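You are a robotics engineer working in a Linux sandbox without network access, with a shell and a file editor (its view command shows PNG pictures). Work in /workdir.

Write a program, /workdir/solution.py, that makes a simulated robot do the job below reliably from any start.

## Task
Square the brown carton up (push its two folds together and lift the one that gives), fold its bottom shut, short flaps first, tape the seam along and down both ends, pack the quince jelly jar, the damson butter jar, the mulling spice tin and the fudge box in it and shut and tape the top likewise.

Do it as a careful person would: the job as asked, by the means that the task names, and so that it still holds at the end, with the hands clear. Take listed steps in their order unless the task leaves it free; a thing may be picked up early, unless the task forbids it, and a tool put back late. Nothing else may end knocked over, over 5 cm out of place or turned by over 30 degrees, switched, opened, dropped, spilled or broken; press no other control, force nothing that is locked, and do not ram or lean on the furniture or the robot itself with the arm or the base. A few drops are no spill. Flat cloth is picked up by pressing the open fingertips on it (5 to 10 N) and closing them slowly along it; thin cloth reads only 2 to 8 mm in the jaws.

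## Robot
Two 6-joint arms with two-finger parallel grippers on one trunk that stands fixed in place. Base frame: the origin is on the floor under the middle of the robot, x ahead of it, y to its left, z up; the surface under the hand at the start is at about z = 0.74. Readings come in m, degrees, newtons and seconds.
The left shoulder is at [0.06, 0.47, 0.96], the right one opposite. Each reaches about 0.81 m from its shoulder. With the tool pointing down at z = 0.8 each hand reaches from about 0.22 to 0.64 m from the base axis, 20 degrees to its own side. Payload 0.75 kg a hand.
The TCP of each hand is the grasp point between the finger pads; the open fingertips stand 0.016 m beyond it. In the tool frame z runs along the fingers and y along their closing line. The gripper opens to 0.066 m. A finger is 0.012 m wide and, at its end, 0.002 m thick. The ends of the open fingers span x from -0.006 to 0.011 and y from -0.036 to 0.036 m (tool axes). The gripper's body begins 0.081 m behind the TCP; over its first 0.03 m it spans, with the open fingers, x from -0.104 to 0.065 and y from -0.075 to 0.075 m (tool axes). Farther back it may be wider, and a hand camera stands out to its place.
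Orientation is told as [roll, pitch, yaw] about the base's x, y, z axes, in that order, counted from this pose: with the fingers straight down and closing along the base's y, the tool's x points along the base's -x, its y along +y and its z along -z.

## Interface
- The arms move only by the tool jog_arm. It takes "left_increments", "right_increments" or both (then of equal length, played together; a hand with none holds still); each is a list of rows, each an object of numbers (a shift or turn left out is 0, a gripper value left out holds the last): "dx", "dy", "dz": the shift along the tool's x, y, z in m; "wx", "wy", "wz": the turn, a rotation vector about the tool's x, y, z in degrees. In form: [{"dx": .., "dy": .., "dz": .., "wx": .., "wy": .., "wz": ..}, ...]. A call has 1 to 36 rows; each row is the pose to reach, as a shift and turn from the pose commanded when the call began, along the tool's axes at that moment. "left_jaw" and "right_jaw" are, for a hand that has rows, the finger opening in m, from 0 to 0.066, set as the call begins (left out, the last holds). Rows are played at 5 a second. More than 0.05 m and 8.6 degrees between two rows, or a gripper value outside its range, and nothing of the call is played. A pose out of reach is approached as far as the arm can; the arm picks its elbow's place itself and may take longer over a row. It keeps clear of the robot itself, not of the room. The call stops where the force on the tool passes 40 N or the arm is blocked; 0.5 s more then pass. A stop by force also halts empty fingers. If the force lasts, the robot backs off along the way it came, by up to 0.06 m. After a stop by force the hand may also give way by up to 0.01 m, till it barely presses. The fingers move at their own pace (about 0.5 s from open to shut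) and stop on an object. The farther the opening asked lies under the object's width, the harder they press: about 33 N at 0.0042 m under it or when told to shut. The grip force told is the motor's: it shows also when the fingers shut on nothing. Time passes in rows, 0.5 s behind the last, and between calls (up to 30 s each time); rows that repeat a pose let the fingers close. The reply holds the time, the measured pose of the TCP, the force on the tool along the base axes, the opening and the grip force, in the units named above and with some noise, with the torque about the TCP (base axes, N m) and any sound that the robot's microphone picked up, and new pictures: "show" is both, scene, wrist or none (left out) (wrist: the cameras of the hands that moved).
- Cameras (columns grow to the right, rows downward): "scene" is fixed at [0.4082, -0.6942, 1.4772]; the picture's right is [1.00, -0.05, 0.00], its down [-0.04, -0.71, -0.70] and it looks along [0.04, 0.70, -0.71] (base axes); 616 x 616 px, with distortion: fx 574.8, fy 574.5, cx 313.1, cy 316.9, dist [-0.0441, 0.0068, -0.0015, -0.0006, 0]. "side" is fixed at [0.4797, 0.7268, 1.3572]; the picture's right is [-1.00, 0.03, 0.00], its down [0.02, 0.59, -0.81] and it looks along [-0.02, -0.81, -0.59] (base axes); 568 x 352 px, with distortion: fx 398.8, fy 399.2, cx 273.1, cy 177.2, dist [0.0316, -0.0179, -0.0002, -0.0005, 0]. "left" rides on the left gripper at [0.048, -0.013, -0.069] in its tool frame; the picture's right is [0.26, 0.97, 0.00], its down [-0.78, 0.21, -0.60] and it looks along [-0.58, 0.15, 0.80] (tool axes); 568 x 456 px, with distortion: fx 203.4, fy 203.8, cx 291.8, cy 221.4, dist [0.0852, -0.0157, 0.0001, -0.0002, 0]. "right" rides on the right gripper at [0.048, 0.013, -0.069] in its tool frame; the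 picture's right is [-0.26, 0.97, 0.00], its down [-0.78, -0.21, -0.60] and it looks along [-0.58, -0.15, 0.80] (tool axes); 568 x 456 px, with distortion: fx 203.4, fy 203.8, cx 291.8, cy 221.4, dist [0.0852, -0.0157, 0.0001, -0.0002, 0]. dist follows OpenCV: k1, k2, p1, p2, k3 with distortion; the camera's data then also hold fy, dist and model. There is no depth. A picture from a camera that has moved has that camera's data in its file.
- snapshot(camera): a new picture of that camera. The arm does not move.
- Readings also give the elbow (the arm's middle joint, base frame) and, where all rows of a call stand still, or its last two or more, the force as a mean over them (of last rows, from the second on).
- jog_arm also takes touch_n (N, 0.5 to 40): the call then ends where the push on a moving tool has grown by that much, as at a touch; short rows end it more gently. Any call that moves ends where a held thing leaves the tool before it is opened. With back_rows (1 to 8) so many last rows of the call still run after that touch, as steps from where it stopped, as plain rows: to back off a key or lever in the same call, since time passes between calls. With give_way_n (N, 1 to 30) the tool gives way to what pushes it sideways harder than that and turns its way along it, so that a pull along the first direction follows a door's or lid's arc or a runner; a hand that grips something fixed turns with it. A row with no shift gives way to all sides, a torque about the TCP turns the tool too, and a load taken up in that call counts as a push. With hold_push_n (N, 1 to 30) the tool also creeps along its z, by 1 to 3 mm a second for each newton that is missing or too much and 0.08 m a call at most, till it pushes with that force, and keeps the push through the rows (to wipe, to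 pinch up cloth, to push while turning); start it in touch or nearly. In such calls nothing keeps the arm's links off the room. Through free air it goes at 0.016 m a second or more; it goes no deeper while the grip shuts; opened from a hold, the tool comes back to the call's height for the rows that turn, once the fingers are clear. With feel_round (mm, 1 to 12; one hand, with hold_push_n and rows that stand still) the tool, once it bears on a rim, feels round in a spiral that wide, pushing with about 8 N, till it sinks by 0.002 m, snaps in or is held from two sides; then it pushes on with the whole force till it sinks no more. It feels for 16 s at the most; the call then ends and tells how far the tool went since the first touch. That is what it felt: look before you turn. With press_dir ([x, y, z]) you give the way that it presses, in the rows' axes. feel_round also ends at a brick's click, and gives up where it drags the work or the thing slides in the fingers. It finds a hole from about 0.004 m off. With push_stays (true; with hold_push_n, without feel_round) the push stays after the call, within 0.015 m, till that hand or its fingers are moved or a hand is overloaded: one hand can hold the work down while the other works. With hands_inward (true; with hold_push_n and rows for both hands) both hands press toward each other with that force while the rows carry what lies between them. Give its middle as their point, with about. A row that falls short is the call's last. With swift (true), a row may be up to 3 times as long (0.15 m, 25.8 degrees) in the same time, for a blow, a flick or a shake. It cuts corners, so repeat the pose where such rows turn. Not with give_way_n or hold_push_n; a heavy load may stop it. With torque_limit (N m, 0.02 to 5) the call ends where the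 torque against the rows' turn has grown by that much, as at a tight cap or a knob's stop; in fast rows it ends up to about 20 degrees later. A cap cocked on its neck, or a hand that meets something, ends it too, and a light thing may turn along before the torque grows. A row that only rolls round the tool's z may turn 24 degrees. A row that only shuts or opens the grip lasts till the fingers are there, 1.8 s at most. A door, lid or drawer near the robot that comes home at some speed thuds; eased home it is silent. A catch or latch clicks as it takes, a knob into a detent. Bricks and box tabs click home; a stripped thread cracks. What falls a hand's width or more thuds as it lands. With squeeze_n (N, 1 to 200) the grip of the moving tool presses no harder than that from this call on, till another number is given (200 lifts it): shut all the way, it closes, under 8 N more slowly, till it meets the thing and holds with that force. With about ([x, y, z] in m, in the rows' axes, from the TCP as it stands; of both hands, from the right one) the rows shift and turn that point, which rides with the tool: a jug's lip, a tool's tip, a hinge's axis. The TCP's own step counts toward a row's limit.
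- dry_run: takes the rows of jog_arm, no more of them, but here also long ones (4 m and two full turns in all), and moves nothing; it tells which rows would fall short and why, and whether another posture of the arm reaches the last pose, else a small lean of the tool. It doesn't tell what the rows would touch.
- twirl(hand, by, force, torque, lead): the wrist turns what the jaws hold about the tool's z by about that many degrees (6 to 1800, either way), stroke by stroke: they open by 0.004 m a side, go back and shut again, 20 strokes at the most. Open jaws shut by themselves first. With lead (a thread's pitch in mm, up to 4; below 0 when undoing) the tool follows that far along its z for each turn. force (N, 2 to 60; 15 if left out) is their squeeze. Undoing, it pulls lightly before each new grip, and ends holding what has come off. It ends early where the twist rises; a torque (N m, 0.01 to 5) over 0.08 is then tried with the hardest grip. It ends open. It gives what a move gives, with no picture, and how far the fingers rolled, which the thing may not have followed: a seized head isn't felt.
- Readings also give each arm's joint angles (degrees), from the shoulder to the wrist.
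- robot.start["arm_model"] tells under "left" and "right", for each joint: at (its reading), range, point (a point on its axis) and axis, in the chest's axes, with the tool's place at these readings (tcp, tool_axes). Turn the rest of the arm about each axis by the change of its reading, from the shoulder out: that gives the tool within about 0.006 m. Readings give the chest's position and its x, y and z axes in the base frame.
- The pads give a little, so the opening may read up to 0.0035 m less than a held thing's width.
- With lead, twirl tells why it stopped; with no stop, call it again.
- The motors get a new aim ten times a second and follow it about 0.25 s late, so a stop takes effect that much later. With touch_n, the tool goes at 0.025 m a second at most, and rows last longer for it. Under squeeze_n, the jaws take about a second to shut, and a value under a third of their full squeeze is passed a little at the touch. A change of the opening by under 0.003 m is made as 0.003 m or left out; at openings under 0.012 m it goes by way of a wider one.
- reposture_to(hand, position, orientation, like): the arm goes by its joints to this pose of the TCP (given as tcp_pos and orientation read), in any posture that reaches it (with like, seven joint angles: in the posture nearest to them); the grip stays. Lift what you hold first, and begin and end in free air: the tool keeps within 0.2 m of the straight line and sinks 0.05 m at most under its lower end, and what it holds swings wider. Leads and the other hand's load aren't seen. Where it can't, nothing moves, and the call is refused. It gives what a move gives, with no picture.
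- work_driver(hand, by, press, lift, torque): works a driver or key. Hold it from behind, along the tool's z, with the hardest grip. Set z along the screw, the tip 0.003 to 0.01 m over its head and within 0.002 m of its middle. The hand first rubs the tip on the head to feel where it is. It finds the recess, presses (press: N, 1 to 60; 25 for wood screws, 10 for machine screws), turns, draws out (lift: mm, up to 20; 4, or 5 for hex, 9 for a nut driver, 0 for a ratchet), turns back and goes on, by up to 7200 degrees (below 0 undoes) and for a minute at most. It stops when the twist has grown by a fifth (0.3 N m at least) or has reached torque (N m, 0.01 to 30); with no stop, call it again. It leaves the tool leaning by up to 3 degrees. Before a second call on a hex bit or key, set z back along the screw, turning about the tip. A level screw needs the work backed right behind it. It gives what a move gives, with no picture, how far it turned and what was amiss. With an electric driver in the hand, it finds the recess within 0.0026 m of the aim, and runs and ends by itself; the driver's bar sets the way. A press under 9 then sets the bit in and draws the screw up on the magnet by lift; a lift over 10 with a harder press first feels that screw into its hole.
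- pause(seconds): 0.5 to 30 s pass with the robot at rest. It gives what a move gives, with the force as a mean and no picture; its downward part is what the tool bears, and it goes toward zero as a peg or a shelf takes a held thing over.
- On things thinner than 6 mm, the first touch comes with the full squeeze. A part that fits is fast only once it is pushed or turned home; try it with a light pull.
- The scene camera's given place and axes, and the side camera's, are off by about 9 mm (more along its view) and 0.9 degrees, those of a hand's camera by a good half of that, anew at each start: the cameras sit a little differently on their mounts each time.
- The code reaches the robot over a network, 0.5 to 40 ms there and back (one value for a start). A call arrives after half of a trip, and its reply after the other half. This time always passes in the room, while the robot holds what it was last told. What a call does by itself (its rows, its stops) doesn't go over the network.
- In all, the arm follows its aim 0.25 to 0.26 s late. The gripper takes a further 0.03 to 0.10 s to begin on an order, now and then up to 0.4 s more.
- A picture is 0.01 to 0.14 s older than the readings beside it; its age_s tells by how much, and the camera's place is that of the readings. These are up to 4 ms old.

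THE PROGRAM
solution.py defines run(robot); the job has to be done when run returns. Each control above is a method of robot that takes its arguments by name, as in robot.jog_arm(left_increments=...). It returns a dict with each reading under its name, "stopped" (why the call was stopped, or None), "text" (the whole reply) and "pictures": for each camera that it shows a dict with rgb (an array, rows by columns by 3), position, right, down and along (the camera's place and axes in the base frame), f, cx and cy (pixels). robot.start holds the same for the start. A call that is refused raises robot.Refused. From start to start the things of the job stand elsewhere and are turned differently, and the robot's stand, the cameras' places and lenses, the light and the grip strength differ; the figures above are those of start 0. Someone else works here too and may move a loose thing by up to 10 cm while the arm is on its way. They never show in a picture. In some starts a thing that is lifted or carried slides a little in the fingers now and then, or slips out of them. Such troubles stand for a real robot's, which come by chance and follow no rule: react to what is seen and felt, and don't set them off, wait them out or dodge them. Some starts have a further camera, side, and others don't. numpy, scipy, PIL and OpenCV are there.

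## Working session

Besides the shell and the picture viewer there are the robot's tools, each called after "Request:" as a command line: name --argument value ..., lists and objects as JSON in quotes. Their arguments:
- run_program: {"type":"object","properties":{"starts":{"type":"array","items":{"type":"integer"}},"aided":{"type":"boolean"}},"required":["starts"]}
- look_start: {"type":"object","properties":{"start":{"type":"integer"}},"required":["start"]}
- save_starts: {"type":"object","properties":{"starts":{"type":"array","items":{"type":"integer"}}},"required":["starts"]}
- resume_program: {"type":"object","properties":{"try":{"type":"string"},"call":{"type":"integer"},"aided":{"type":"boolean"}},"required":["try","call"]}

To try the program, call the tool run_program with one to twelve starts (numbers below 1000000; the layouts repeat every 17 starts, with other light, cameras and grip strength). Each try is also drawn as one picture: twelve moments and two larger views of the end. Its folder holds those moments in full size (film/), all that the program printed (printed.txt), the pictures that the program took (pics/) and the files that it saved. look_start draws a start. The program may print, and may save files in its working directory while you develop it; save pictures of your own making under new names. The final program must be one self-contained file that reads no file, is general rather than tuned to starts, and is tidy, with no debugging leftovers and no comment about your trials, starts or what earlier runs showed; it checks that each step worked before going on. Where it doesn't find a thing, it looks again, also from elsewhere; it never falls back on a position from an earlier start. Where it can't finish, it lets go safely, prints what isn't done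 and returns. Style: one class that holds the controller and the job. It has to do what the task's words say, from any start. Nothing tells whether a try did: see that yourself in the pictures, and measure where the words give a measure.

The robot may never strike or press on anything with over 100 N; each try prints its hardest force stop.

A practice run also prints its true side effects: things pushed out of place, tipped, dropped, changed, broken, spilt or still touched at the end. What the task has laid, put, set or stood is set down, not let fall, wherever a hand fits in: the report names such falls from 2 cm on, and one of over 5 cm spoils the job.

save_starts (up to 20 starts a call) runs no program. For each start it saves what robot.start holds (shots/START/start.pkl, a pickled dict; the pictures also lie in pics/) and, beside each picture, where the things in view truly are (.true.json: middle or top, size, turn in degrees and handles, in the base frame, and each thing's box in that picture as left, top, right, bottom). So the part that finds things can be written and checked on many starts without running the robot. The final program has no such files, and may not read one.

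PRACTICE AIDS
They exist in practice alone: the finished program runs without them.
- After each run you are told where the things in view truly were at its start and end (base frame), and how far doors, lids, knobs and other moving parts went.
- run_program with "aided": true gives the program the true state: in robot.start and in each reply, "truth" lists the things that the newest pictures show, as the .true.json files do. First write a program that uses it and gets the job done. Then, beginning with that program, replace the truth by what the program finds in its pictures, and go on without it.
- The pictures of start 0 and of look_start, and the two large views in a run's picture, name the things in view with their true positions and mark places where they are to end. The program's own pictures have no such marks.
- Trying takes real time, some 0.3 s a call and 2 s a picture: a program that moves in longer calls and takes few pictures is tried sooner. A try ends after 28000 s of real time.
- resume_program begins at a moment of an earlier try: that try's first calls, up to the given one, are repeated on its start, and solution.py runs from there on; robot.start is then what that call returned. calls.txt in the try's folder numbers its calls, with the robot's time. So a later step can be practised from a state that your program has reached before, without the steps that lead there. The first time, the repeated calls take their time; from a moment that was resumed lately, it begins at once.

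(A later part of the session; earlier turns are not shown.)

```bash
cd /workdir; ls; ls runs | tail -20; wc -l src/*.py; grep -E "FAILED|RETRY|BAD|LOST|STOP" runs/060_start*/out.txt | head -40
```

```text
__pycache__
dev
pics
runs
shots
solution.py
src
src_v59
start0
058_start8
058_start9
059_start0
059_start1
059_start11
059_start15
059_start3
059_start5
060_start102
060_start103
060_start104
060_start105
060_start106
060_start107
060_start109
060_start111
060_start113
060_start115
060_start117
060_start118
   238 src/a_eyes.py
   161 src/a_math.py
   178 src/b_motion.py
   297 src/c_sight.py
   654 src/d_job.py
     4 src/ed.py
   121 src/fake2.py
    14 src/t1.py
    11 src/t2.py
   201 src/w_dev.py
    26 src/x_flip.py
    36 src/x_pop.py
    19 src/x_sh.py
  1960 total
runs/060_start102/out.txt:   see#6 ag[ 90 113  71  30] 3.1s [ 431 -140] A-4 sk-31 ERR[-2 10 -1 -3] BAD
runs/060_start111/out.txt:   RETRY the fudge box slipped out of the fingers
runs/060_start115/out.txt:   see#0 ag[130 104  18 118] 7.8s [ 373 -228] A-1 sk-88 ERR[ 3 12 -1  0] BAD
```

```bash
cd /workdir/src; cat d_job.py
```

```text
    # ---------------------------------------------------------------- places on the carton

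    def flat(self, along, across, height):
        """A point by the lying carton: along its tube and to the left of the panel that lies on the table."""
        return vec(*self.centre, 0) + rot_z(self.turn) @ vec(along, across, height)

    @property
    def opening(self):
        """The angle by which the lying carton's side walls have risen."""
        return 90 + self.skew if self.skew > -80 else 2

    def at(self, a, b, h):
        return vec(*self.centre, self.rim) + rot_z(self.turn) @ vec(a, b, h)

    def on_flap(self, side, angle, radius, along=0.0):
        """A point on the outside of a flap that is folded in by the angle."""
        hinge, drop = (0.108, 0.004) if side in (FAR, NEAR) else (0.0735, 0.0)
        return self.at(*rot_z(90 * side) @ vec(hinge - radius * sin(angle) + 0.002 * cos(angle), along,
                                               radius * cos(angle) + 0.002 * sin(angle) - drop))

    def lookout(self, hand):
        """A pose clear of the work from which the hand's camera sees the standing carton."""
        side = 1 if hand == 'left' else -1
        axes = aim(-55 * side, 42)
        return vec(*self.centre, self.rim) - 0.27 * axes[:, 2], axes

    # ---------------------------------------------------------------- the job

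    def retry(self, action, recover, tries=3):
        """Runs an action; after trouble it recovers and begins again."""
        for _ in range(tries - 1):
            try:
                return action()
            except RuntimeError as trouble:
                print('Trying again, as', trouble)
                recover()
        return action()

    def back_off(self, *hands):
        for hand in hands:
            self.release(hand, OPEN, squeeze_n=200)
        self.move(**{hand: raised(self.pose(hand), 0.08) for hand in hands})

    def survey(self):
        first = [self.view_of(name, self.robot.start['pictures'][name]) for name in self.cameras]
        self.move(left=(vec(0.34, 0.14, 1.04), aim(0, 14)), right=(vec(0.34, -0.4, 1.04), aim(0, 14)), swing=True)
        for hand in HANDS:
            self.repose(hand, self.goal[hand])
        second = self.shoot(*CAMERAS)
        for hand in HANDS:
            self.calibrate_mount([view for view in first + second if view['name'] == hand])
        self.centre = vec(0.42, -0.14)
        if not (self.see_carton(0.015, 4, 0.5, first, search=True) and self.see_carton(0.004, 1, 0.5, second, still=True)):
            self.find_carton(shift=0.02, shear=0.5)
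        self.move(left=(self.flat(-0.06, 0.32, 1.02), aim(0, 18)), right=(self.flat(-0.02, -0.38, 1.02), aim(0, 20)))
        self.look_twice(lambda: self.see_goods([view for view in first + second if view['name'] != 'right']), 'goods')
        self.look_twice(lambda: self.see_gun(self.flat(0.05, -0.39, 0)[:2], 0.2), 'tape gun')
        ahead = self.centre[0]
        self.bottom_place = vec(max(0.36, ahead - 0.085), -0.108), -22
        self.turning_x = max(0.335, ahead - 0.1)
        self.top_place = vec(max(0.385, ahead - 0.08), -0.13), -31

    def room_to_goods(self):
        return min((place - self.centre) @ rot_z(self.turn)[:2, 1] for place, _ in self.goods.values()) - 0.113

    def centre_carton(self):
        """Drags the flat carton to where both hands have room beside it."""
        least = 0.15 + 0.263 - (self.centre - self.gun[0][:2]) @ rot_z(self.turn)[:2, 1]
        most = self.room_to_goods() - 0.2
        way = vec(np.clip(0.42 - self.centre[0], -0.05, 0.025),
                  np.clip(-0.14 - self.centre[1], least, most) if least < most else (least + most) / 2, 0)
        if np.linalg.norm(way) < 0.015:
            return
        point, axes = self.flat(0, -0.075, TABLE + 0.012), aim(self.turn + 90, 15)
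        self.move(right=(point + vec(0, 0, 0.08), axes), right_jaw=OPEN, swing=True)
        self.move(right=(point + vec(0, 0, 0.014), axes))
        self.feel({'right': vec(0, 0, -0.004)}, 10)
        self.move(right=[raised(self.goal['right'], -0.003),
                         (self.goal['right'][0] + way * (1.1 + 0.008 / np.linalg.norm(way)) - vec(0, 0, 0.003), axes)], step=0.01)
        self.move(right=(self.goal['right'][0] + vec(0, -0.1, 0.2), axes))
        self.centre = self.centre + way[:2]
        self.find_carton(shear=0.5)

    def square_up(self):
        self.centre_carton()
        for attempt, heights in enumerate(((0.0015, 0.001), (0.0003, 0.002), (0.003, 0.0), (0.001, -0.001), (0.002, 0.003))):
            if self.push_folds(*heights):
                self.raise_walls()
            self.move(left=raised(self.goal['left'], 0.1), right=raised(self.goal['right'], 0.1))
            self.move(left=(self.flat(-0.06, 0.15, 1.04), aim(self.turn - 60, 30)), swing=True,
                      right=(self.flat(-0.1, -0.22, 1.04), aim(self.turn + 50, 30)))
            self.find_carton(shift=0.015, shear=8)
            if self.opening > (55 if attempt < 2 else 40):
                return
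        raise RuntimeError('the carton does not open')

    def push_folds(self, left_height, right_height):
        """Pokes both folds at the height of their creases and lifts the right one; tells whether it gave."""
        _, inward, up = rot_z(self.turn).T
        left_axes, right_axes = aim(self.turn - 85, 35, -90), aim(self.turn + 90, 29)

        def beside(height):
            return {'left': (self.flat(-0.025, 0.126, TABLE + height), left_axes),
                    'right': (self.flat(-0.025, -0.131 - 2 * HALF_WIDE * cos(self.opening), TABLE + height + 0.005), right_axes)}

        self.move(**beside(0.08), left_jaw=0.0, right_jaw=0.0, swing=True)
        self.find_carton(shift=0.004, turn=1.5, shear=0.5 if self.opening < 8 else 2)
        self.move(**beside(0.016))
        if not self.feel({hand: -0.004 * up for hand in HANDS}, 14):
            raise RuntimeError('the table is not where it was seen')
        left, right = (self.pose(hand)[0] for hand in HANDS)
        right = right + right_height * up + max(0, 2 * HALF_WIDE * sin(self.opening) - 0.01) * up
        self.move(left=(left + left_height * up, left_axes), right=(right, right_axes))
        self.move(left=(left + left_height * up - 0.018 * inward, left_axes), right=(right + 0.012 * inward, right_axes), step=0.01)
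        for _ in range(12):
            self.move(right=(self.goal['right'][0] + 0.006 * inward, right_axes))
            press = -self.lag('right') @ inward
            slid = (self.pose('right')[0] - right) @ inward > 0.03 + press
            if slid or press > (0.022 if self.opening < 8 else 0.005) or np.linalg.norm(self.reading['right_wrist_force']) > 30:
                break
        if slid:
            self.move(right=(self.goal['right'][0] - 0.03 * inward, right_axes))
            return False
        if self.opening >= 8:
            return True
        start, span = self.goal['right'][0], np.linalg.norm(self.pose('left')[0] - self.pose('right')[0])
        arc = [(start + 0.35 * (sin(angle) * up + (1 - cos(angle)) * inward), right_axes) for angle in sweep(0, 12, 1)]
        self.move(right=arc)
        if np.linalg.norm(self.pose('left')[0] - self.pose('right')[0]) < span - 0.007:
            return True
        self.move(right=arc[::-2] + [(start - 0.04 * inward, right_axes)])
        self.move(left=(left + 0.005 * up, left_axes))
        return False

    def raise_walls(self):
        """Swings the right fold over the left hand's fingertips, bending the creases past square."""
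        turn, along, (_, inward, up) = self.turn, rot_z(self.turn)[:2, 0], rot_z(self.turn).T
        stop, fold = self.goal['left'][0], self.pose('right')[0] - 0.006 * self.pose('right')[1][:, 0]
        start = np.degrees(np.arcsin((fold[2] - self.pose('left')[0][2]) / (2 * HALF_WIDE)))
        hinge = fold + 0.152 * (cos(start) * inward - sin(start) * up)
        away = np.clip(0.24 - self.room_to_goods(), 0, 0.07)

        def shift(angle):
            return -away * np.clip((angle - 70) / 12, 0, 1) * inward

        def right_pose(angle):
            """The fingers lean over the rising fold and cover it like a roof, so that it cannot ride up."""
            axes = aim(turn + 90, np.interp(angle, (30, 50, 78, 105, 125), (29, 22, -14, -14, 8)))
            radius, depth = np.interp(angle, (30, 50, 72, 88), (0.144, 0.147, 0.147, 0.15)), np.interp(angle, (72, 88), (0, 0.01))
            corner = hinge + shift(angle) + radius * (sin(angle) * up - cos(angle) * inward)
            return corner + axes @ vec(0.006 + 0.3 * depth, 0, depth), axes

        def left_pose(angle):
            height = np.interp(angle, (30, 60, 75, 90, 105, 135), (0, 0.003, 0.02, 0.045, 0.05, 0.045))
            out = np.interp(angle, (30, 60), (0, 0.005)) - height * cos(angle) / sin(angle)
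            return (stop + shift(angle) + height * up + out * inward,
                    aim(turn - 85, np.interp(angle, (75, 100), (35, 62)), np.interp(angle, (70, 86), (-90, 0))))

        for angles in (sweep(start, 70, 4)[1:], sweep(70, 86, 1.05)[1:], sweep(86, 116, 3.5)[1:]):
            self.move(right=[right_pose(angle) for angle in angles], left=[left_pose(angle) for angle in angles])
        for angle in (121, 125, 129, 133, 137):
            self.move(right=right_pose(angle), left=left_pose(angle))
            if self.lag('right') @ (up - inward) > 0.009:
                break
        angles = sweep(angle - 10, 60)
        back = [(right_pose(angle)[0] + shift(90) - shift(angle), right_pose(125)[1]) for angle in angles]
        self.move(right=back + [(back[-1][0] - 0.04 * inward, back[-1][1])], left=[left_pose(max(angle, 110)) for angle in angles])
        self.centre, self.skew = (hinge + shift(90) + HALF_LONG * inward)[:2] + (self.centre - hinge[:2]) @ along * along, -25

    def stand_up(self):
        """Pinches the upper wall, stands the tube bottom up and shears it square."""
        def roof(along, tilt, height=0.0):
            return (self.flat(along, -2 * HALF_WIDE * cos(self.opening) + 0.01,
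                              TABLE + 0.005 + 2 * HALF_WIDE * sin(self.opening) + height), aim(self.turn, tilt, -90))

        self.move(right=roof(-0.15, 50, 0.1), right_jaw=OPEN, swing=True)
        self.find_carton(shift=0.004, turn=1.5, shear=2)
        self.move(right=[roof(-0.145, 56, 0.012), roof(-0.1, 60, 0.012)], step=0.02)
        self.centre[0] = max(self.centre[0], 0.375)
        self.move(right=[roof(-0.06, 70, 0.012), roof(-0.033, 85, 0.008)], step=0.016)
        self.take('right', 'carton', 0.001, 0.008)
        self.move(right=raised(self.goal['right'], 0.98 - self.goal['right'][0][2]))
        pitched = self.turn + 90
        self.centre, self.turn = self.bottom_place
        self.rim = RIM_UPSIDE_DOWN

        def hanging(azimuth, height):
            return self.at(0, 0, height) + rot_z(azimuth) @ vec(0, -HALF_WIDE, 0), aim(azimuth, 0)

        self.move(right=[(vec(0.45, -0.17, 0.99), aim(pitched, 0)), hanging(pitched + 25, 0.05), hanging(180 + self.turn, 0.028)],
                  left=[(self.at(-0.2, 0.14, 0.15), aim(self.turn - 15, 35)), (self.at(-0.22, -0.01, 0.13), aim(self.turn, 50))],
                  swing=True)
        self.move(right=hanging(180 + self.turn, -0.003), step=0.006, squeeze_n=6)
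        self.feel({'right': vec(0, 0, -0.005)}, 10)
        self.move(right=raised(self.pose('right'), -0.004), squeeze_n=200)
        self.skew = -self.skew
        self.centre = self.at(-HALF_WIDE * sin(self.skew), HALF_WIDE * (1 - cos(self.skew)), 0)[:2]
        self.find_carton(shear=7)
        self.shear_square()
        self.release('right', 0.05)
        axes = aim(180 + self.turn, 0)
        self.move(right=[(self.at(0, 0.07, 0.04), lean(self.turn + 90, 8, axes)),
                         (self.at(0, 0.06, 0.1), lean(self.turn + 90, 18, axes)),
                         (self.at(0.02, 0, 0.14), lean(self.turn + 90, 15, aim(self.turn + 130, 0)))])

    def shear_square(self):
        """Pushes the near flap's end while the right hand holds the left wall, a little past square."""
        for depth in (-0.092, -0.078):
            axes = aim(self.turn, 50)
            self.centre = self.at(HALF_WIDE * sin(self.skew), HALF_WIDE * (cos(self.skew) - 1), 0)[:2]
            self.move(left=[(self.at(-0.2, -0.035, 0.07), axes), (self.at(-0.19, -0.035, 0.015), axes),
                            (self.at(-0.15, -0.035, 0.015), axes)], left_jaw=0.0)
            self.move(left=(self.at(depth, -0.035, 0.015), axes), step=0.012)
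            self.move(left=(self.at(-0.135, -0.035, 0.015), axes), step=0.006)
            self.move(left=[(self.at(-0.16, -0.035, 0.015), axes), (self.at(-0.19, -0.02, 0.08), axes)], left_jaw=0.04)
            self.skew = 5
            self.expect(NEAR, 0, 5)
            self.find_carton(shift=0.008, shear=6)
            if self.skew < 9:
                return

    def shut_flaps(self):
        self.retry(self.trap_short_flaps, self.free_short_flaps)
        self.fold_right_flap()
        self.hold_seam()

    def trap_short_flaps(self):
        """Folds the short flaps and then the left one far enough to keep them down."""
        self.find_carton(shift=0.008, shear=5)
        self.fold_short_flaps()
        for first, last in ((self.meet_left_flap(), 40), (46, 72)):
            self.move(left=[self.on_left_flap(angle) for angle in sweep(first, last, 6)])
            if np.linalg.norm(self.lag('left')) > (0.018 if last == 40 else 0.03):
                raise RuntimeError('a short flap is in the way')
        for side, angle, doubt in ((FAR, 80, 10), (NEAR, 80, 10), (LEFT, 64, 8)):
            self.expect(side, angle, doubt)

    def free_short_flaps(self):
        """Turns the left flap back out of the short flaps' way, and takes both hands off."""
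        if self.held['left']:
            self.move(left=[self.pinch(angle) for angle in sweep(20, -25, 8)])
            self.release('left', 0.04)
            self.move(left=[self.pinch(-15, 0.06), self.pinch(-10, 0.085, 0.03)])
        self.move(**self.both(lambda hand: raised(self.pose(hand), 0.11 if hand == 'right' else 0.05)))
        for side, angle in ((FAR, 45), (NEAR, 45), (LEFT, -5)):
            self.expect(side, angle, 20)

    def fold_short_flaps(self):
        """Folds the far flap, which braces the tube, then the near one, and leaves the right hand's open fingers on both."""
        upright, left_axes = aim(self.turn, 0, -90), aim(self.turn, 50)

        def far(angle):
            """The sloping back of a finger bears on the flap's edge, which hardly pushes the carton."""
            axes = aim(self.turn, np.interp(angle, (65, 104), (40, 0)), -90)
            depth = np.interp(angle, (0, 55, 65), (0.035, 0.022, 0))
            edge = self.on_flap(FAR, angle, np.interp(angle, (55, 65), (FLAP, 0.052)))
            return edge + axes @ vec(0, -0.036 - 0.466 * depth, depth), axes

        def near(angle):
            return self.on_flap(NEAR, angle, np.interp(angle, (60, 100), (0.054, 0.045))), left_axes
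< truncated lines 262-400 >
...roop in sweep(4, GUN_DROOP, 4)])
        self.grip('right', 0.0, squeeze_n=200)
        self.gun_lifted = True
        self.move(right=self.gun_grip(GUN_DROOP, 0.07))
        self.see_gun_in_hand()

    def put_gun_back(self):
        self.move(right=self.gun_grip(GUN_DROOP, 0.09), swing=True)
        self.gun_lifted = False
        self.move(right=[self.gun_grip(GUN_DROOP, 0.02)] + [self.gun_grip(droop) for droop in sweep(GUN_DROOP, 0, 5)],
                  step=0.02)
        self.release('right', OPEN)
        self.move(right=[self.gun_grip(0, 0.07), self.over_gun()], swing=True)
        self.find_gun()

    def fetch_gun(self):
        self.retry(self.take_gun, lambda: self.back_off('right'))
        self.gun_drift = -0.003
        self.move(right=[self.gun_pose(0.13, 0.06, 14, -0.14), self.gun_pose(0.143, 0.045, 14)], swing=True)
        self.see_gun_in_hand()
        self.move(right=self.gun_pose(0.143, 0.045, 14))

    def lay_tape(self):
        """One stroke up the far wall, along the seam and down the near wall, where the blade cuts it."""
        gun = self.gun_pose
        self.move(right=gun(0.143, -0.055, 14), step=0.02)
        self.move(right=gun(0.097, -0.055, 14), step=0.01)
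        self.move(right=[gun(0.097, -0.005, 12), gun(0.1, 0.012, 10), gun(0.095, 0.014, 10), gun(0.085, 0, 10),
                         gun(0.05, -0.004, 10)], step=0.008)
        self.see_gun_in_hand()
        self.gun_drift += np.clip(self.roller()[1], -0.01, 0.01)
        axes = aim(self.turn - 70, 55)
        self.move(left=(self.at(-0.04, 0, 0.05), aim(self.turn, 50)))
        self.move(left=[(self.at(-0.08, 0.07, 0.06), aim(self.turn - 30, 30)), (self.at(0, 0.06, 0.04), axes)], swing=True)
        self.move(left=[(self.at(0, 0.052, 0.004), axes), (self.at(-0.003, 0.063, -0.028), axes)], left_jaw=0.04, step=0.018)
        self.move(right=gun(-0.02, -0.008, 10), step=0.012)
        self.move(right=gun(-0.1, -0.008, 12), step=0.012)
        press = self.lag('right')[2]
        for a in np.arange(-0.112, -0.16, -0.008):
            self.move(right=gun(a, -0.008, 14))
            if self.lag('right')[2] < press - 0.005:
                break
        for pose in (gun(-0.122, -0.009, 30), gun(-0.106, -0.008, 48), gun(-0.101, -0.012, 66), gun(-0.101, -0.03, 67), gun(-0.101, -0.05, 67)):
            self.move(right=pose, step=0.006)
        self.move(right=gun(-0.103, -0.055, 52))
        self.move(right=gun(-0.112, -0.06, 42))
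        self.move(right=gun(-0.16, -0.04, 35), step=0.012)
        self.move(right=[gun(-0.16, 0.07, 35), gun(-0.02, 0.08, 15, -0.17)],
                  left=[raised(self.goal['left'], 0.09), self.lookout('left')])
        self.check_shut()

    # ---------------------------------------------------------------- turning over and packing

    def clamp(self, hand, gap, h, pitch, spin, roll=0.0):
        """The pose of a hand at a long wall, `gap` off it, rolled about the line between the hands."""
        side = 1 if hand == 'left' else -1
        axes = from_rotvec(rot_z(self.turn)[:, 1] * roll) @ aim(self.turn - 90 * side, 90 - pitch, spin)
        return self.at(0, side * (0.0785 + gap), h), axes

    def both(self, poses_of):
        return {hand: poses_of(hand) for hand in HANDS}

    def squeeze(self, lag):
        """Steps the hands toward each other till they are held off by the lag; gives their goals' gap to the walls."""
        across = rot_z(self.turn)[:, 1]
        for _ in range(10):
            self.move(left=(self.goal['left'][0] - 0.004 * across, self.goal['left'][1]),
                      right=(self.goal['right'][0] + 0.004 * across, self.goal['right'][1]))
            held_off = (self.lag('left') - self.lag('right')) @ across
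            if held_off > lag or (held_off > lag / 2 and -across @ self.reading['right_wrist_force'] > 11):
                return (self.goal['left'][0] - self.goal['right'][0]) @ across / 2 - 0.0785
        raise RuntimeError('the carton is not between the hands')

    def carry(self, place, turn, poses_of, parts):
        """Moves the carton between the hands to a place; poses_of(hand, part of the way) tells how they hold it."""
        centre, start, poses = self.centre, self.turn, {hand: [] for hand in HANDS}
        for part in np.linspace(0, 1, parts + 1)[1:]:
            self.centre, self.turn = centre + (place - centre) * part, start + (turn - start) * part
            for hand in HANDS:
                poses[hand].append(poses_of(hand, part))
        self.move(**poses)

    def turn_over(self):
        self.move(right=self.lookout('right'), swing=True)
        self.find_carton(shear=1.5)
        self.slide_to_lane()
        self.roll_over()
        self.move(left=(self.at(0, 0.25, 0.16), aim(-90, 35)), swing=True)

    def slide_to_lane(self):
        """Slides the carton to where level hands keep clear of the goods and the gun, and turns it straight."""
        self.move(**self.both(lambda hand: self.clamp(hand, 0.05, 0.04, 45, 180)), left_jaw=OPEN, right_jaw=OPEN, swing=True)
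        self.find_carton(shift=0.004, turn=2, shear=1)
        self.move(**self.both(lambda hand: [self.clamp(hand, gap, -0.045, 40, 180) for gap in (0.03, 0.008)]))
        gap = self.squeeze(0.006)
        least, most = self.gun[0][1] + 0.33, self.nearest_goods() - 0.34
        lane = np.clip(self.centre[1], least, most) if least < most else (least + most) / 2
        self.carry(self.centre, 0, lambda hand, part: self.clamp(hand, gap, -0.045, 40, 180), 5)
        lane = max(lane, 0.22 - np.sqrt(0.585 ** 2 - (self.centre[0] - SHOULDER['left'][0]) ** 2))
        self.carry(vec(self.centre[0], lane), 0, lambda hand, part: self.clamp(hand, gap, -0.045, 40 - 15 * part ** 2, 180), 8)
        self.move(**self.both(lambda hand: self.clamp(hand, 0.014, -0.045, 25, 180)))

    def roll_over(self):
        """Only the pads grip card, so the hands lie almost level while they clamp the carton and roll it."""
        def pose(hand, h, pitch, roll=0.0):
            return self.clamp(hand, gap, h, pitch, 180, 6 - roll)

        self.see_carton(shear=1)
        gap, h = 0.007, -0.055
        self.move(**self.both(lambda hand: pose(hand, h, 10)), left_jaw=0.04, right_jaw=0.04)
        gap = self.squeeze(0.016)
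        top, low = 0.94 - self.rim, TABLE + 0.003 - h - self.rim
        self.carry(vec(self.turning_x, self.centre[1]), 0,
                   lambda hand, part: pose(hand, h + (top - h) * part ** 0.6, 10 - 5 * part), 8)
        self.carry(self.centre, 0, lambda hand, part: pose(hand, top, 5 - 10 * part, 180 * part), 32)
        self.carry(self.centre, 0, lambda hand, part: pose(hand, top + (low - top) * part, -5 - 9 * part, 180), 12)
        self.rim, gap = RIM_UPRIGHT, 0.004
        self.move(**self.both(lambda hand: pose(hand, -0.035, -25, 180)), step=0.008)
        self.move(**self.both(lambda hand: [self.clamp(hand, 0.035, -0.02, 40, 0), self.clamp(hand, 0.08, 0.1, 50, 0)]),
                  left_jaw=OPEN, right_jaw=OPEN)
        self.flaps[:], self.flap_doubt[:], self.skew = 0, 3, -self.skew
        self.find_carton()

    def spread_flaps(self):
        """Bends both long flaps outward at once, to make room for the hand."""
        def inside(hand, angle, height=0.0):
            side = 1 if hand == 'left' else -1
            axes = lean(self.turn - 90 * side, np.interp(angle, (0, 60), (24, 4)), aim(self.turn, 0))
            return self.on_flap(LEFT if side > 0 else RIGHT, -angle, 0.052) + vec(0, 0, height) + 0.033 * side * axes[:, 1], axes

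        self.shift_sideways(-0.142, 1)
        self.move(**self.both(lambda hand: inside(hand, -15, 0.06)), left_jaw=OPEN, right_jaw=OPEN, swing=True)
        self.find_carton(shift=0.004, turn=2, shear=1)
        self.move(**self.both(lambda hand: [inside(hand, -15, 0.06), inside(hand, -15)]
                              + [inside(hand, angle) for angle in sweep(0, 112, 8)]))
        self.move(**self.both(lambda hand: [inside(hand, 80), inside(hand, 50, 0.02), inside(hand, 40, 0.09)]))
        self.move(left=(self.at(0, 0.22, 0.2), aim(-90, 25)), right=self.clamp('right', 0.1, 0.12, 45, 0), swing=True)
        for side in (LEFT, RIGHT):
            self.expect(side, -55, 12)
        self.find_carton(shear=1)
        self.flap_doubt[:] = 2

    def shift_sideways(self, least, most):
        """Pushes the upright carton left, or hooks it right, with the right hand's open fingers at its right wall."""
        if least <= self.centre[1] <= most:
            return
        pushing = self.centre[1] < least
        way_in = ((0.1, 0.02, 35), (0.075, -0.02, 30), (0.012, -0.045, 27)) if pushing else ((-0.03, 0.06, 70), (-0.03, -0.022, 75))
        self.move(right=[self.clamp('right', *pose, 0) for pose in way_in], right_jaw=OPEN)
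        self.turn, self.centre = 0, vec(self.centre[0], least + 0.008 if pushing else most - 0.008)
        self.move(right=self.clamp('right', 0 if pushing else -0.004, *way_in[-1][1:], 0), step=0.014)
        self.move(right=[self.clamp('right', *pose, 0) for pose in way_in[::-1] + ((0.1, 0.12, 45),)])
        self.find_carton(shear=1)

    def nearest_goods(self):
        return min(place[1] for place, _ in self.goods.values())

    def grasp_pose(self, name, azimuth, tilt, height=0.0):
        return vec(*self.goods[name][0], BOARD + GOODS[name][1] - GRIP_DEPTH[name] + height), aim(azimuth, tilt)

    def pick(self, name, tilt):
        azimuth = self.choose_azimuth(name, tilt)
        self.shift_sideways(-1, self.goods[name][0][1] - 0.21)
        self.move(left=self.grasp_pose(name, azimuth, tilt, 0.13), left_jaw=OPEN, swing=True)
        self.look_twice(lambda: self.see_good(name), name)
        self.move(left=self.grasp_pose(name, azimuth, tilt, 0.06))
        self.look_twice(lambda: self.see_good(name), name)
        self.move(left=[self.grasp_pose(name, azimuth, tilt, 0.04), self.grasp_pose(name, azimuth, tilt)], step=0.015)
        self.take('left', name, 0.036, 0.06, hold=4, squeeze_n=12 if name == 'fudge box' else 200)
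        self.move(left=self.grasp_pose(name, azimuth, tilt, 0.2 - GOODS[name][1]))

    def choose_azimuth(self, name, tilt):
        place, yaw = self.goods[name]
        toward = np.degrees(np.arctan2(*(place - SHOULDER['left'][:2])[::-1]))
        others = [other[0] - place for key, other in self.goods.items() if key != name]
        if name == 'fudge box':
            options = [yaw - 90, yaw + 90]
        elif others:
            nearest = min(others, key=np.linalg.norm)
            options = np.degrees(np.arctan2(nearest[1], nearest[0])) + np.arange(45, 360, 90)
        else:
            options = [toward]
        return min(options, key=lambda azimuth: abs((azimuth - toward + 180) % 360 - 180))

    def place(self, name, a, b, azimuth, tilt, tip=0.0):
        def pose(a, b, lift):
            axes = lean(self.turn, tip * np.clip((0.14 - lift) / 0.05, 0, 1), aim(self.turn + azimuth, tilt))
            height = FLOOR - self.rim + GOODS[name][1] - GRIP_DEPTH[name] + 0.026 * sin(tip) + lift
            return self.at(a, b, height), lean(self.turn - 90, np.interp(lift, (0.02, 0.1), (0, 10)), axes)

        lane = SHOULDER['left'][1] - np.sqrt(0.595 ** 2 - (self.centre[0] - 0.06) ** 2)
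        self.shift_sideways(lane - 0.008, lane + 0.012)
        self.move(left=pose(0, 0.14, 0.165), swing=True)
        self.find_carton(shift=0.005, turn=2, shear=1)
        self.move(left=[pose(a * 0.3, 0.06, 0.145), pose(a * 0.6, b * 0.4 + 0.01, 0.105), pose(a, b, 0.05)], step=0.02)
        self.move(left=pose(a, b, 0.004), step=0.012)
        self.release('left', 0.063)
        self.move(left=[pose(a, b, 0.05), pose(a * 0.6, b * 0.4 + 0.01, 0.105), pose(a * 0.3, 0.06, 0.145), pose(0, 0.14, 0.165)])
        self.find_carton(shift=0.005, turn=2, shear=1)
        del self.goods[name]

    def pack_fudge(self):
        self.retry(lambda: self.pick('fudge box', 11), lambda: self.back_off('left'))
        self.place('fudge box', 0.055, -0.018, -90, 11, 22)

    def pack_tin(self):
        self.retry(lambda: self.pick('spice tin', 15), lambda: self.back_off('left'))
        self.place('spice tin', -0.005, -0.035, -90, 15)

    def pack_quince(self):
        self.retry(lambda: self.pick('quince jar', 3), lambda: self.back_off('left'))
        self.place('quince jar', -0.005, 0.032, -90, 3)

    def pack_damson(self):
        self.retry(lambda: self.pick('damson jar', 10), lambda: self.back_off('left'))
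        self.place('damson jar', -0.066, 0.0, -180, 10)

    def after_tow(self, way):
        """The carton's centre and turn after its far right corner has been pulled along a straight way."""
        corner, turn = vec(0.106, -0.071, 0), self.turn
        for _ in range(10):
            turn += np.degrees(np.cross(rot_z(turn) @ corner, way / 10)[2] / 0.023)
        return (self.at(*corner) + way - rot_z(turn) @ corner)[:2], turn

    def miss_of_top_place(self, place):
        (centre, turn), (best_centre, best_turn) = place, self.top_place
        return np.linalg.norm(np.r_[(centre - best_centre) / vec(0.01, 0.02), (turn - best_turn) / 3])

    def slide_to_top_place(self):
        """Tows the carton by the inside of its far right corner to where its top can be taped; it turns as it trails."""
        def corner(inset, h):
            return self.at(0.102 - inset, inset - 0.068, h), aim(self.turn + 20, 18, -20)

        self.move(right=corner(0.025, 0.09), right_jaw=0.0, left=(self.at(-0.03, 0.22, 0.18), aim(-70, 35)), swing=True)
        self.find_carton(shift=0.005, turn=2, shear=1)
        self.move(right=[corner(0.02, 0.04), corner(0.015, -0.025), corner(0, -0.025)])
        self.centre, self.turn = min((self.after_tow(vec(x, y, 0)) for x in np.arange(-0.04, 0.08, 0.005)
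                                      for y in np.arange(-0.2, -0.05, 0.005)), key=self.miss_of_top_place)
        self.move(right=corner(-0.004, -0.025), step=0.012)
        self.move(right=[corner(0.015, -0.025), corner(0.025, 0.1)])
        self.find_carton(shift=0.015, turn=8, shear=1)

    def finish(self):
        self.move(right=self.lookout('right'), swing=True)
        self.check_shut()

    def steps(self):
        taping = [('fetch the tape gun', self.fetch_gun), ('lay the tape', self.lay_tape), ('put the gun back', self.put_gun_back)]
        return [('find the things', self.survey), ('square the carton up', self.square_up),
                ('stand it bottom up', self.stand_up), ('fold the bottom shut', self.shut_flaps), *taping,
                ('turn it over', self.turn_over),
                ('spread the top flaps', self.spread_flaps), ('pack the fudge box', self.pack_fudge),
                ('pack the tin', self.pack_tin), ('pack the quince jar', self.pack_quince),
                ('pack the damson jar', self.pack_damson), ('slide the carton', self.slide_to_top_place),
                ('fold the top shut', self.shut_flaps), *taping, ('finish', self.finish)]
```

```bash
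cd /workdir/src; sed -n 258,404p d_job.py
```

```text
            return edge + axes @ vec(0, -0.036 - 0.466 * depth, depth), axes

        def near(angle):
            return self.on_flap(NEAR, angle, np.interp(angle, (60, 100), (0.054, 0.045))), left_axes

        start = min(self.flaps[FAR], 40) - 12
        self.move(right=raised(far(start), 0.04), right_jaw=OPEN, left=(self.at(-0.19, 0.03, 0.06), left_axes), left_jaw=0.04,
                  swing=True)
        self.find_carton(shift=0.004, turn=2)
        self.move(right=[far(angle) for angle in sweep(start, 104, 7)] + [(self.at(0.0785, 0, -0.021), upright)],
                  left=(self.at(-0.135, 0, -0.01), left_axes), step=0.02)
        self.move(left=[near(angle) for angle in sweep(min(self.flaps[NEAR], 40) - 20, 103)], step=0.02)
        self.move(right=[(self.at(*place), upright) for place in ((0.086, 0, 0), (0.086, 0, 0.07))])
        self.expect(FAR, 50, 12)
        self.expect(NEAR, 100, 6)
        self.see_carton(shear=4)
        upright = aim(self.turn, 0, -90)
        self.move(right=(self.at(0.04, -0.012, 0.062), upright))
        self.move(right=[(self.at(*place), upright) for place in ((0.019, -0.015, 0.034), (0.005, -0.02, 0.005), (0.002, -0.028, -0.025))],
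                  step=0.012)
        self.move(left=(self.at(-0.17, 0, 0.06), left_axes))
        self.expect(FAR, 100, 8)

    def pinch(self, angle, back=0.0, height=0.0):
        """The left hand's pose on the near end of the left flap."""
        return (self.on_flap(LEFT, angle, 0.054, 0.08 + back) + vec(0, 0, height),
                from_rotvec(rot_z(self.turn)[:, 0] * angle) @ aim(self.turn, 80))

    def push(self, hand, angle):
        """A hand's pose on the outside of the long flap on its side; it comes from below one that hangs out."""
        side = 1 if hand == 'left' else -1
        axes = aim(-80, 70) if hand == 'left' else aim(max(self.turn + 90, 68), 55)
        if angle < -30:
            return self.at(-0.04, side * np.interp(angle, (-60, -30), (0.17, 0.105)), np.interp(angle, (-60, -30), (0, 0.03))), axes
        return self.on_flap(LEFT if side > 0 else RIGHT, angle, np.interp(angle, (-30, 30, 90), (0.05, 0.056, 0.046)), 0.05 if side > 0 else -0.04), axes

    def on_left_flap(self, angle):
        return self.pinch(angle, 0, -0.005) if self.held['left'] else self.push('left', angle)

    def meet_left_flap(self):
        """The empty carton's flap is pinched, as a push would shove the carton away; gives the angle to go on from."""
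        if self.rim == RIM_UPRIGHT:
            start = max(self.flaps[LEFT] - 30, -60)
            self.move(left=[(self.at(-0.12, 0.16, 0.11), aim(-60, 45)), raised(self.push('left', start), 0.08)], left_jaw=0.02, swing=True)
            self.see_carton(0.005, 2)
            return start
        self.move(left=self.pinch(self.flaps[LEFT], 0.085, 0.01), left_jaw=0.05, swing=True)
        self.see_carton(0.008, 4)
        self.move(left=[self.pinch(self.flaps[LEFT], 0.06), self.pinch(self.flaps[LEFT])])
        self.take('left', 'left flap', 0.001, 0.008)
        return self.flaps[LEFT]

    def fold_right_flap(self):
        """Pushes it over while the left hand holds the left one, and then holds it near the far end."""
        start = max(self.flaps[RIGHT] - 30, -60)
        point, axes = self.push('right', start)
        self.move(right=(self.at(0.0, -0.035, 0.11), lean(self.turn + 90, 15, aim(self.turn, 0, -90))))
        self.move(right=[(self.at(-0.02, -0.15, 0.11), aim(max(self.turn + 90, 72), 35)),
                         (point + rot_z(self.turn) @ vec(0, -0.02, 0), axes)])
        self.see_carton(0.008, 4)
        self.move(right=[self.push('right', angle) for angle in sweep(start, 95)])
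        self.move(right=[(self.at(0.045, -0.032, -0.004), axes), (self.at(0.045, -0.032, -0.012), axes)], right_jaw=0.03)

    def hold_seam(self):
        """Presses both long flaps down with the left hand's open fingers, one on each."""
        axes = aim(self.turn, 50)

        def push(angle):
            finger = self.on_flap(LEFT, angle, np.interp(angle, (50, 90), (0.055, 0.04)), 0.02)
            return finger - rot_z(self.turn) @ vec(0, 0.034, 0), axes

        if self.held['left']:
            self.held['left'] = None
            self.move(left=self.pinch(55), left_jaw=0.014, hold=1)
            self.move(left=[self.pinch(45, 0.07), self.pinch(30, 0.09, 0.05)])
        else:
            self.move(left=[self.push('left', 40), raised(self.push('left', 0), 0.06)])
        self.move(left=(self.at(-0.13, 0.03, 0.11), axes), left_jaw=OPEN, swing=True)
        for side, angle, doubt in ((FAR, 92, 3), (NEAR, 92, 3), (LEFT, 30, 15), (RIGHT, 90, 3)):
            self.expect(side, angle, doubt)
        self.see_carton(0.008, 4)
        start = self.flaps[LEFT] - 15
        self.move(left=[raised(push(start), 0.04)] + [push(angle) for angle in sweep(start, 90)]
                  + [(self.at(-0.02, 0, -0.035), axes)], step=0.02)
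        self.move(right=(self.at(0.05, -0.07, 0.07), self.goal['right'][1]))
        self.move(right=self.lookout('right'), swing=True)
        self.check_shut()

    def check_shut(self):
        """Looks for a long flap that stands open, and then measures the shut carton."""
        views = self.shoot(*CAMERAS)
        self.flaps[:], self.flap_doubt[:] = 91, (1, 25, 1, 25)
        self.see_carton(0.008, 4, 2, views, search=True)
        if min(self.flaps[LEFT], self.flaps[RIGHT]) < 60:
            raise RuntimeError('a long flap stands open')
        self.flaps[:], self.flap_doubt[:] = 91, 1

    # ---------------------------------------------------------------- taping

    def gun_grip(self, droop, height=0.0):
        """The right hand's pose on the gun at its resting place, the handle lifted so that the head droops."""
        middle, yaw = self.gun
        head = vec(0.15, 0, -0.025)
        point = middle + rot_z(yaw) @ (head + rot_y(droop) @ (GUN_GRIP - head))
        return point + vec(0, 0, height - TCP_TO_TIP), aim(yaw, 0, 180)

    def gun_pose(self, a, h, tilt, b=0.0):
        """The right hand's pose for the roller's middle at a, b, h, the handle tilted toward the near end."""
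        gun = rot_z(self.turn) @ rot_y(-tilt) @ np.array([[0, 1, 0], [0, 0, -1], [-1, 0, 0]])
        middle, seated = gun_in_hand(self.gun_seat)
        axes = gun @ seated.T
        return self.at(a, b - self.gun_drift, h) - gun @ GUN_ROLLER - axes @ middle, axes

    def roller(self):
        """The roller's a, b and h."""
        (point, axes), (middle, seated) = self.pose('right'), gun_in_hand(self.gun_seat)
        return (point + axes @ (middle + seated @ GUN_ROLLER) - self.at(0, 0, 0)) @ rot_z(self.turn)

    def find_gun(self):
        self.look_twice(lambda: self.see_gun(self.gun[0][:2], 0.13), 'tape gun')

    def over_gun(self):
        point, axes = self.gun_grip(0, 0.16)
        return point + rot_z(self.gun[1]) @ vec(0.025, 0, 0), lean(self.gun[1], 8, axes)

    def suit_gun_to_wrist(self):
        """The wrist has a dead sector; there the jaws turn the gun by a few degrees as they shut."""
        middle, yaw = self.gun
        grip = middle + rot_z(yaw) @ GUN_GRIP
        toward = np.degrees(np.arctan2(grip[1] - SHOULDER['right'][1], grip[0] - SHOULDER['right'][0]))
        if abs(yaw - toward) < 10:
            yaw = toward + (10 if yaw - toward > -3 else -10)
        self.gun = grip - rot_z(yaw) @ GUN_GRIP, yaw

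    def take_gun(self):
        self.suit_gun_to_wrist()
        self.move(right=self.over_gun(), right_jaw=OPEN, swing=True)
        self.find_gun()
        self.suit_gun_to_wrist()
        self.move(right=self.gun_grip(0, 0.07), swing=True)
        self.move(right=[self.gun_grip(0, 0.04), self.gun_grip(0)], step=0.018)
        self.take('right', 'tape gun', 0.015, 0.035, hold=4, squeeze_n=10)
        self.move(right=[self.gun_grip(droop) for droop in sweep(4, GUN_DROOP, 4)])
        self.grip('right', 0.0, squeeze_n=200)
        self.gun_lifted = True
        self.move(right=self.gun_grip(GUN_DROOP, 0.07))
        self.see_gun_in_hand()
```

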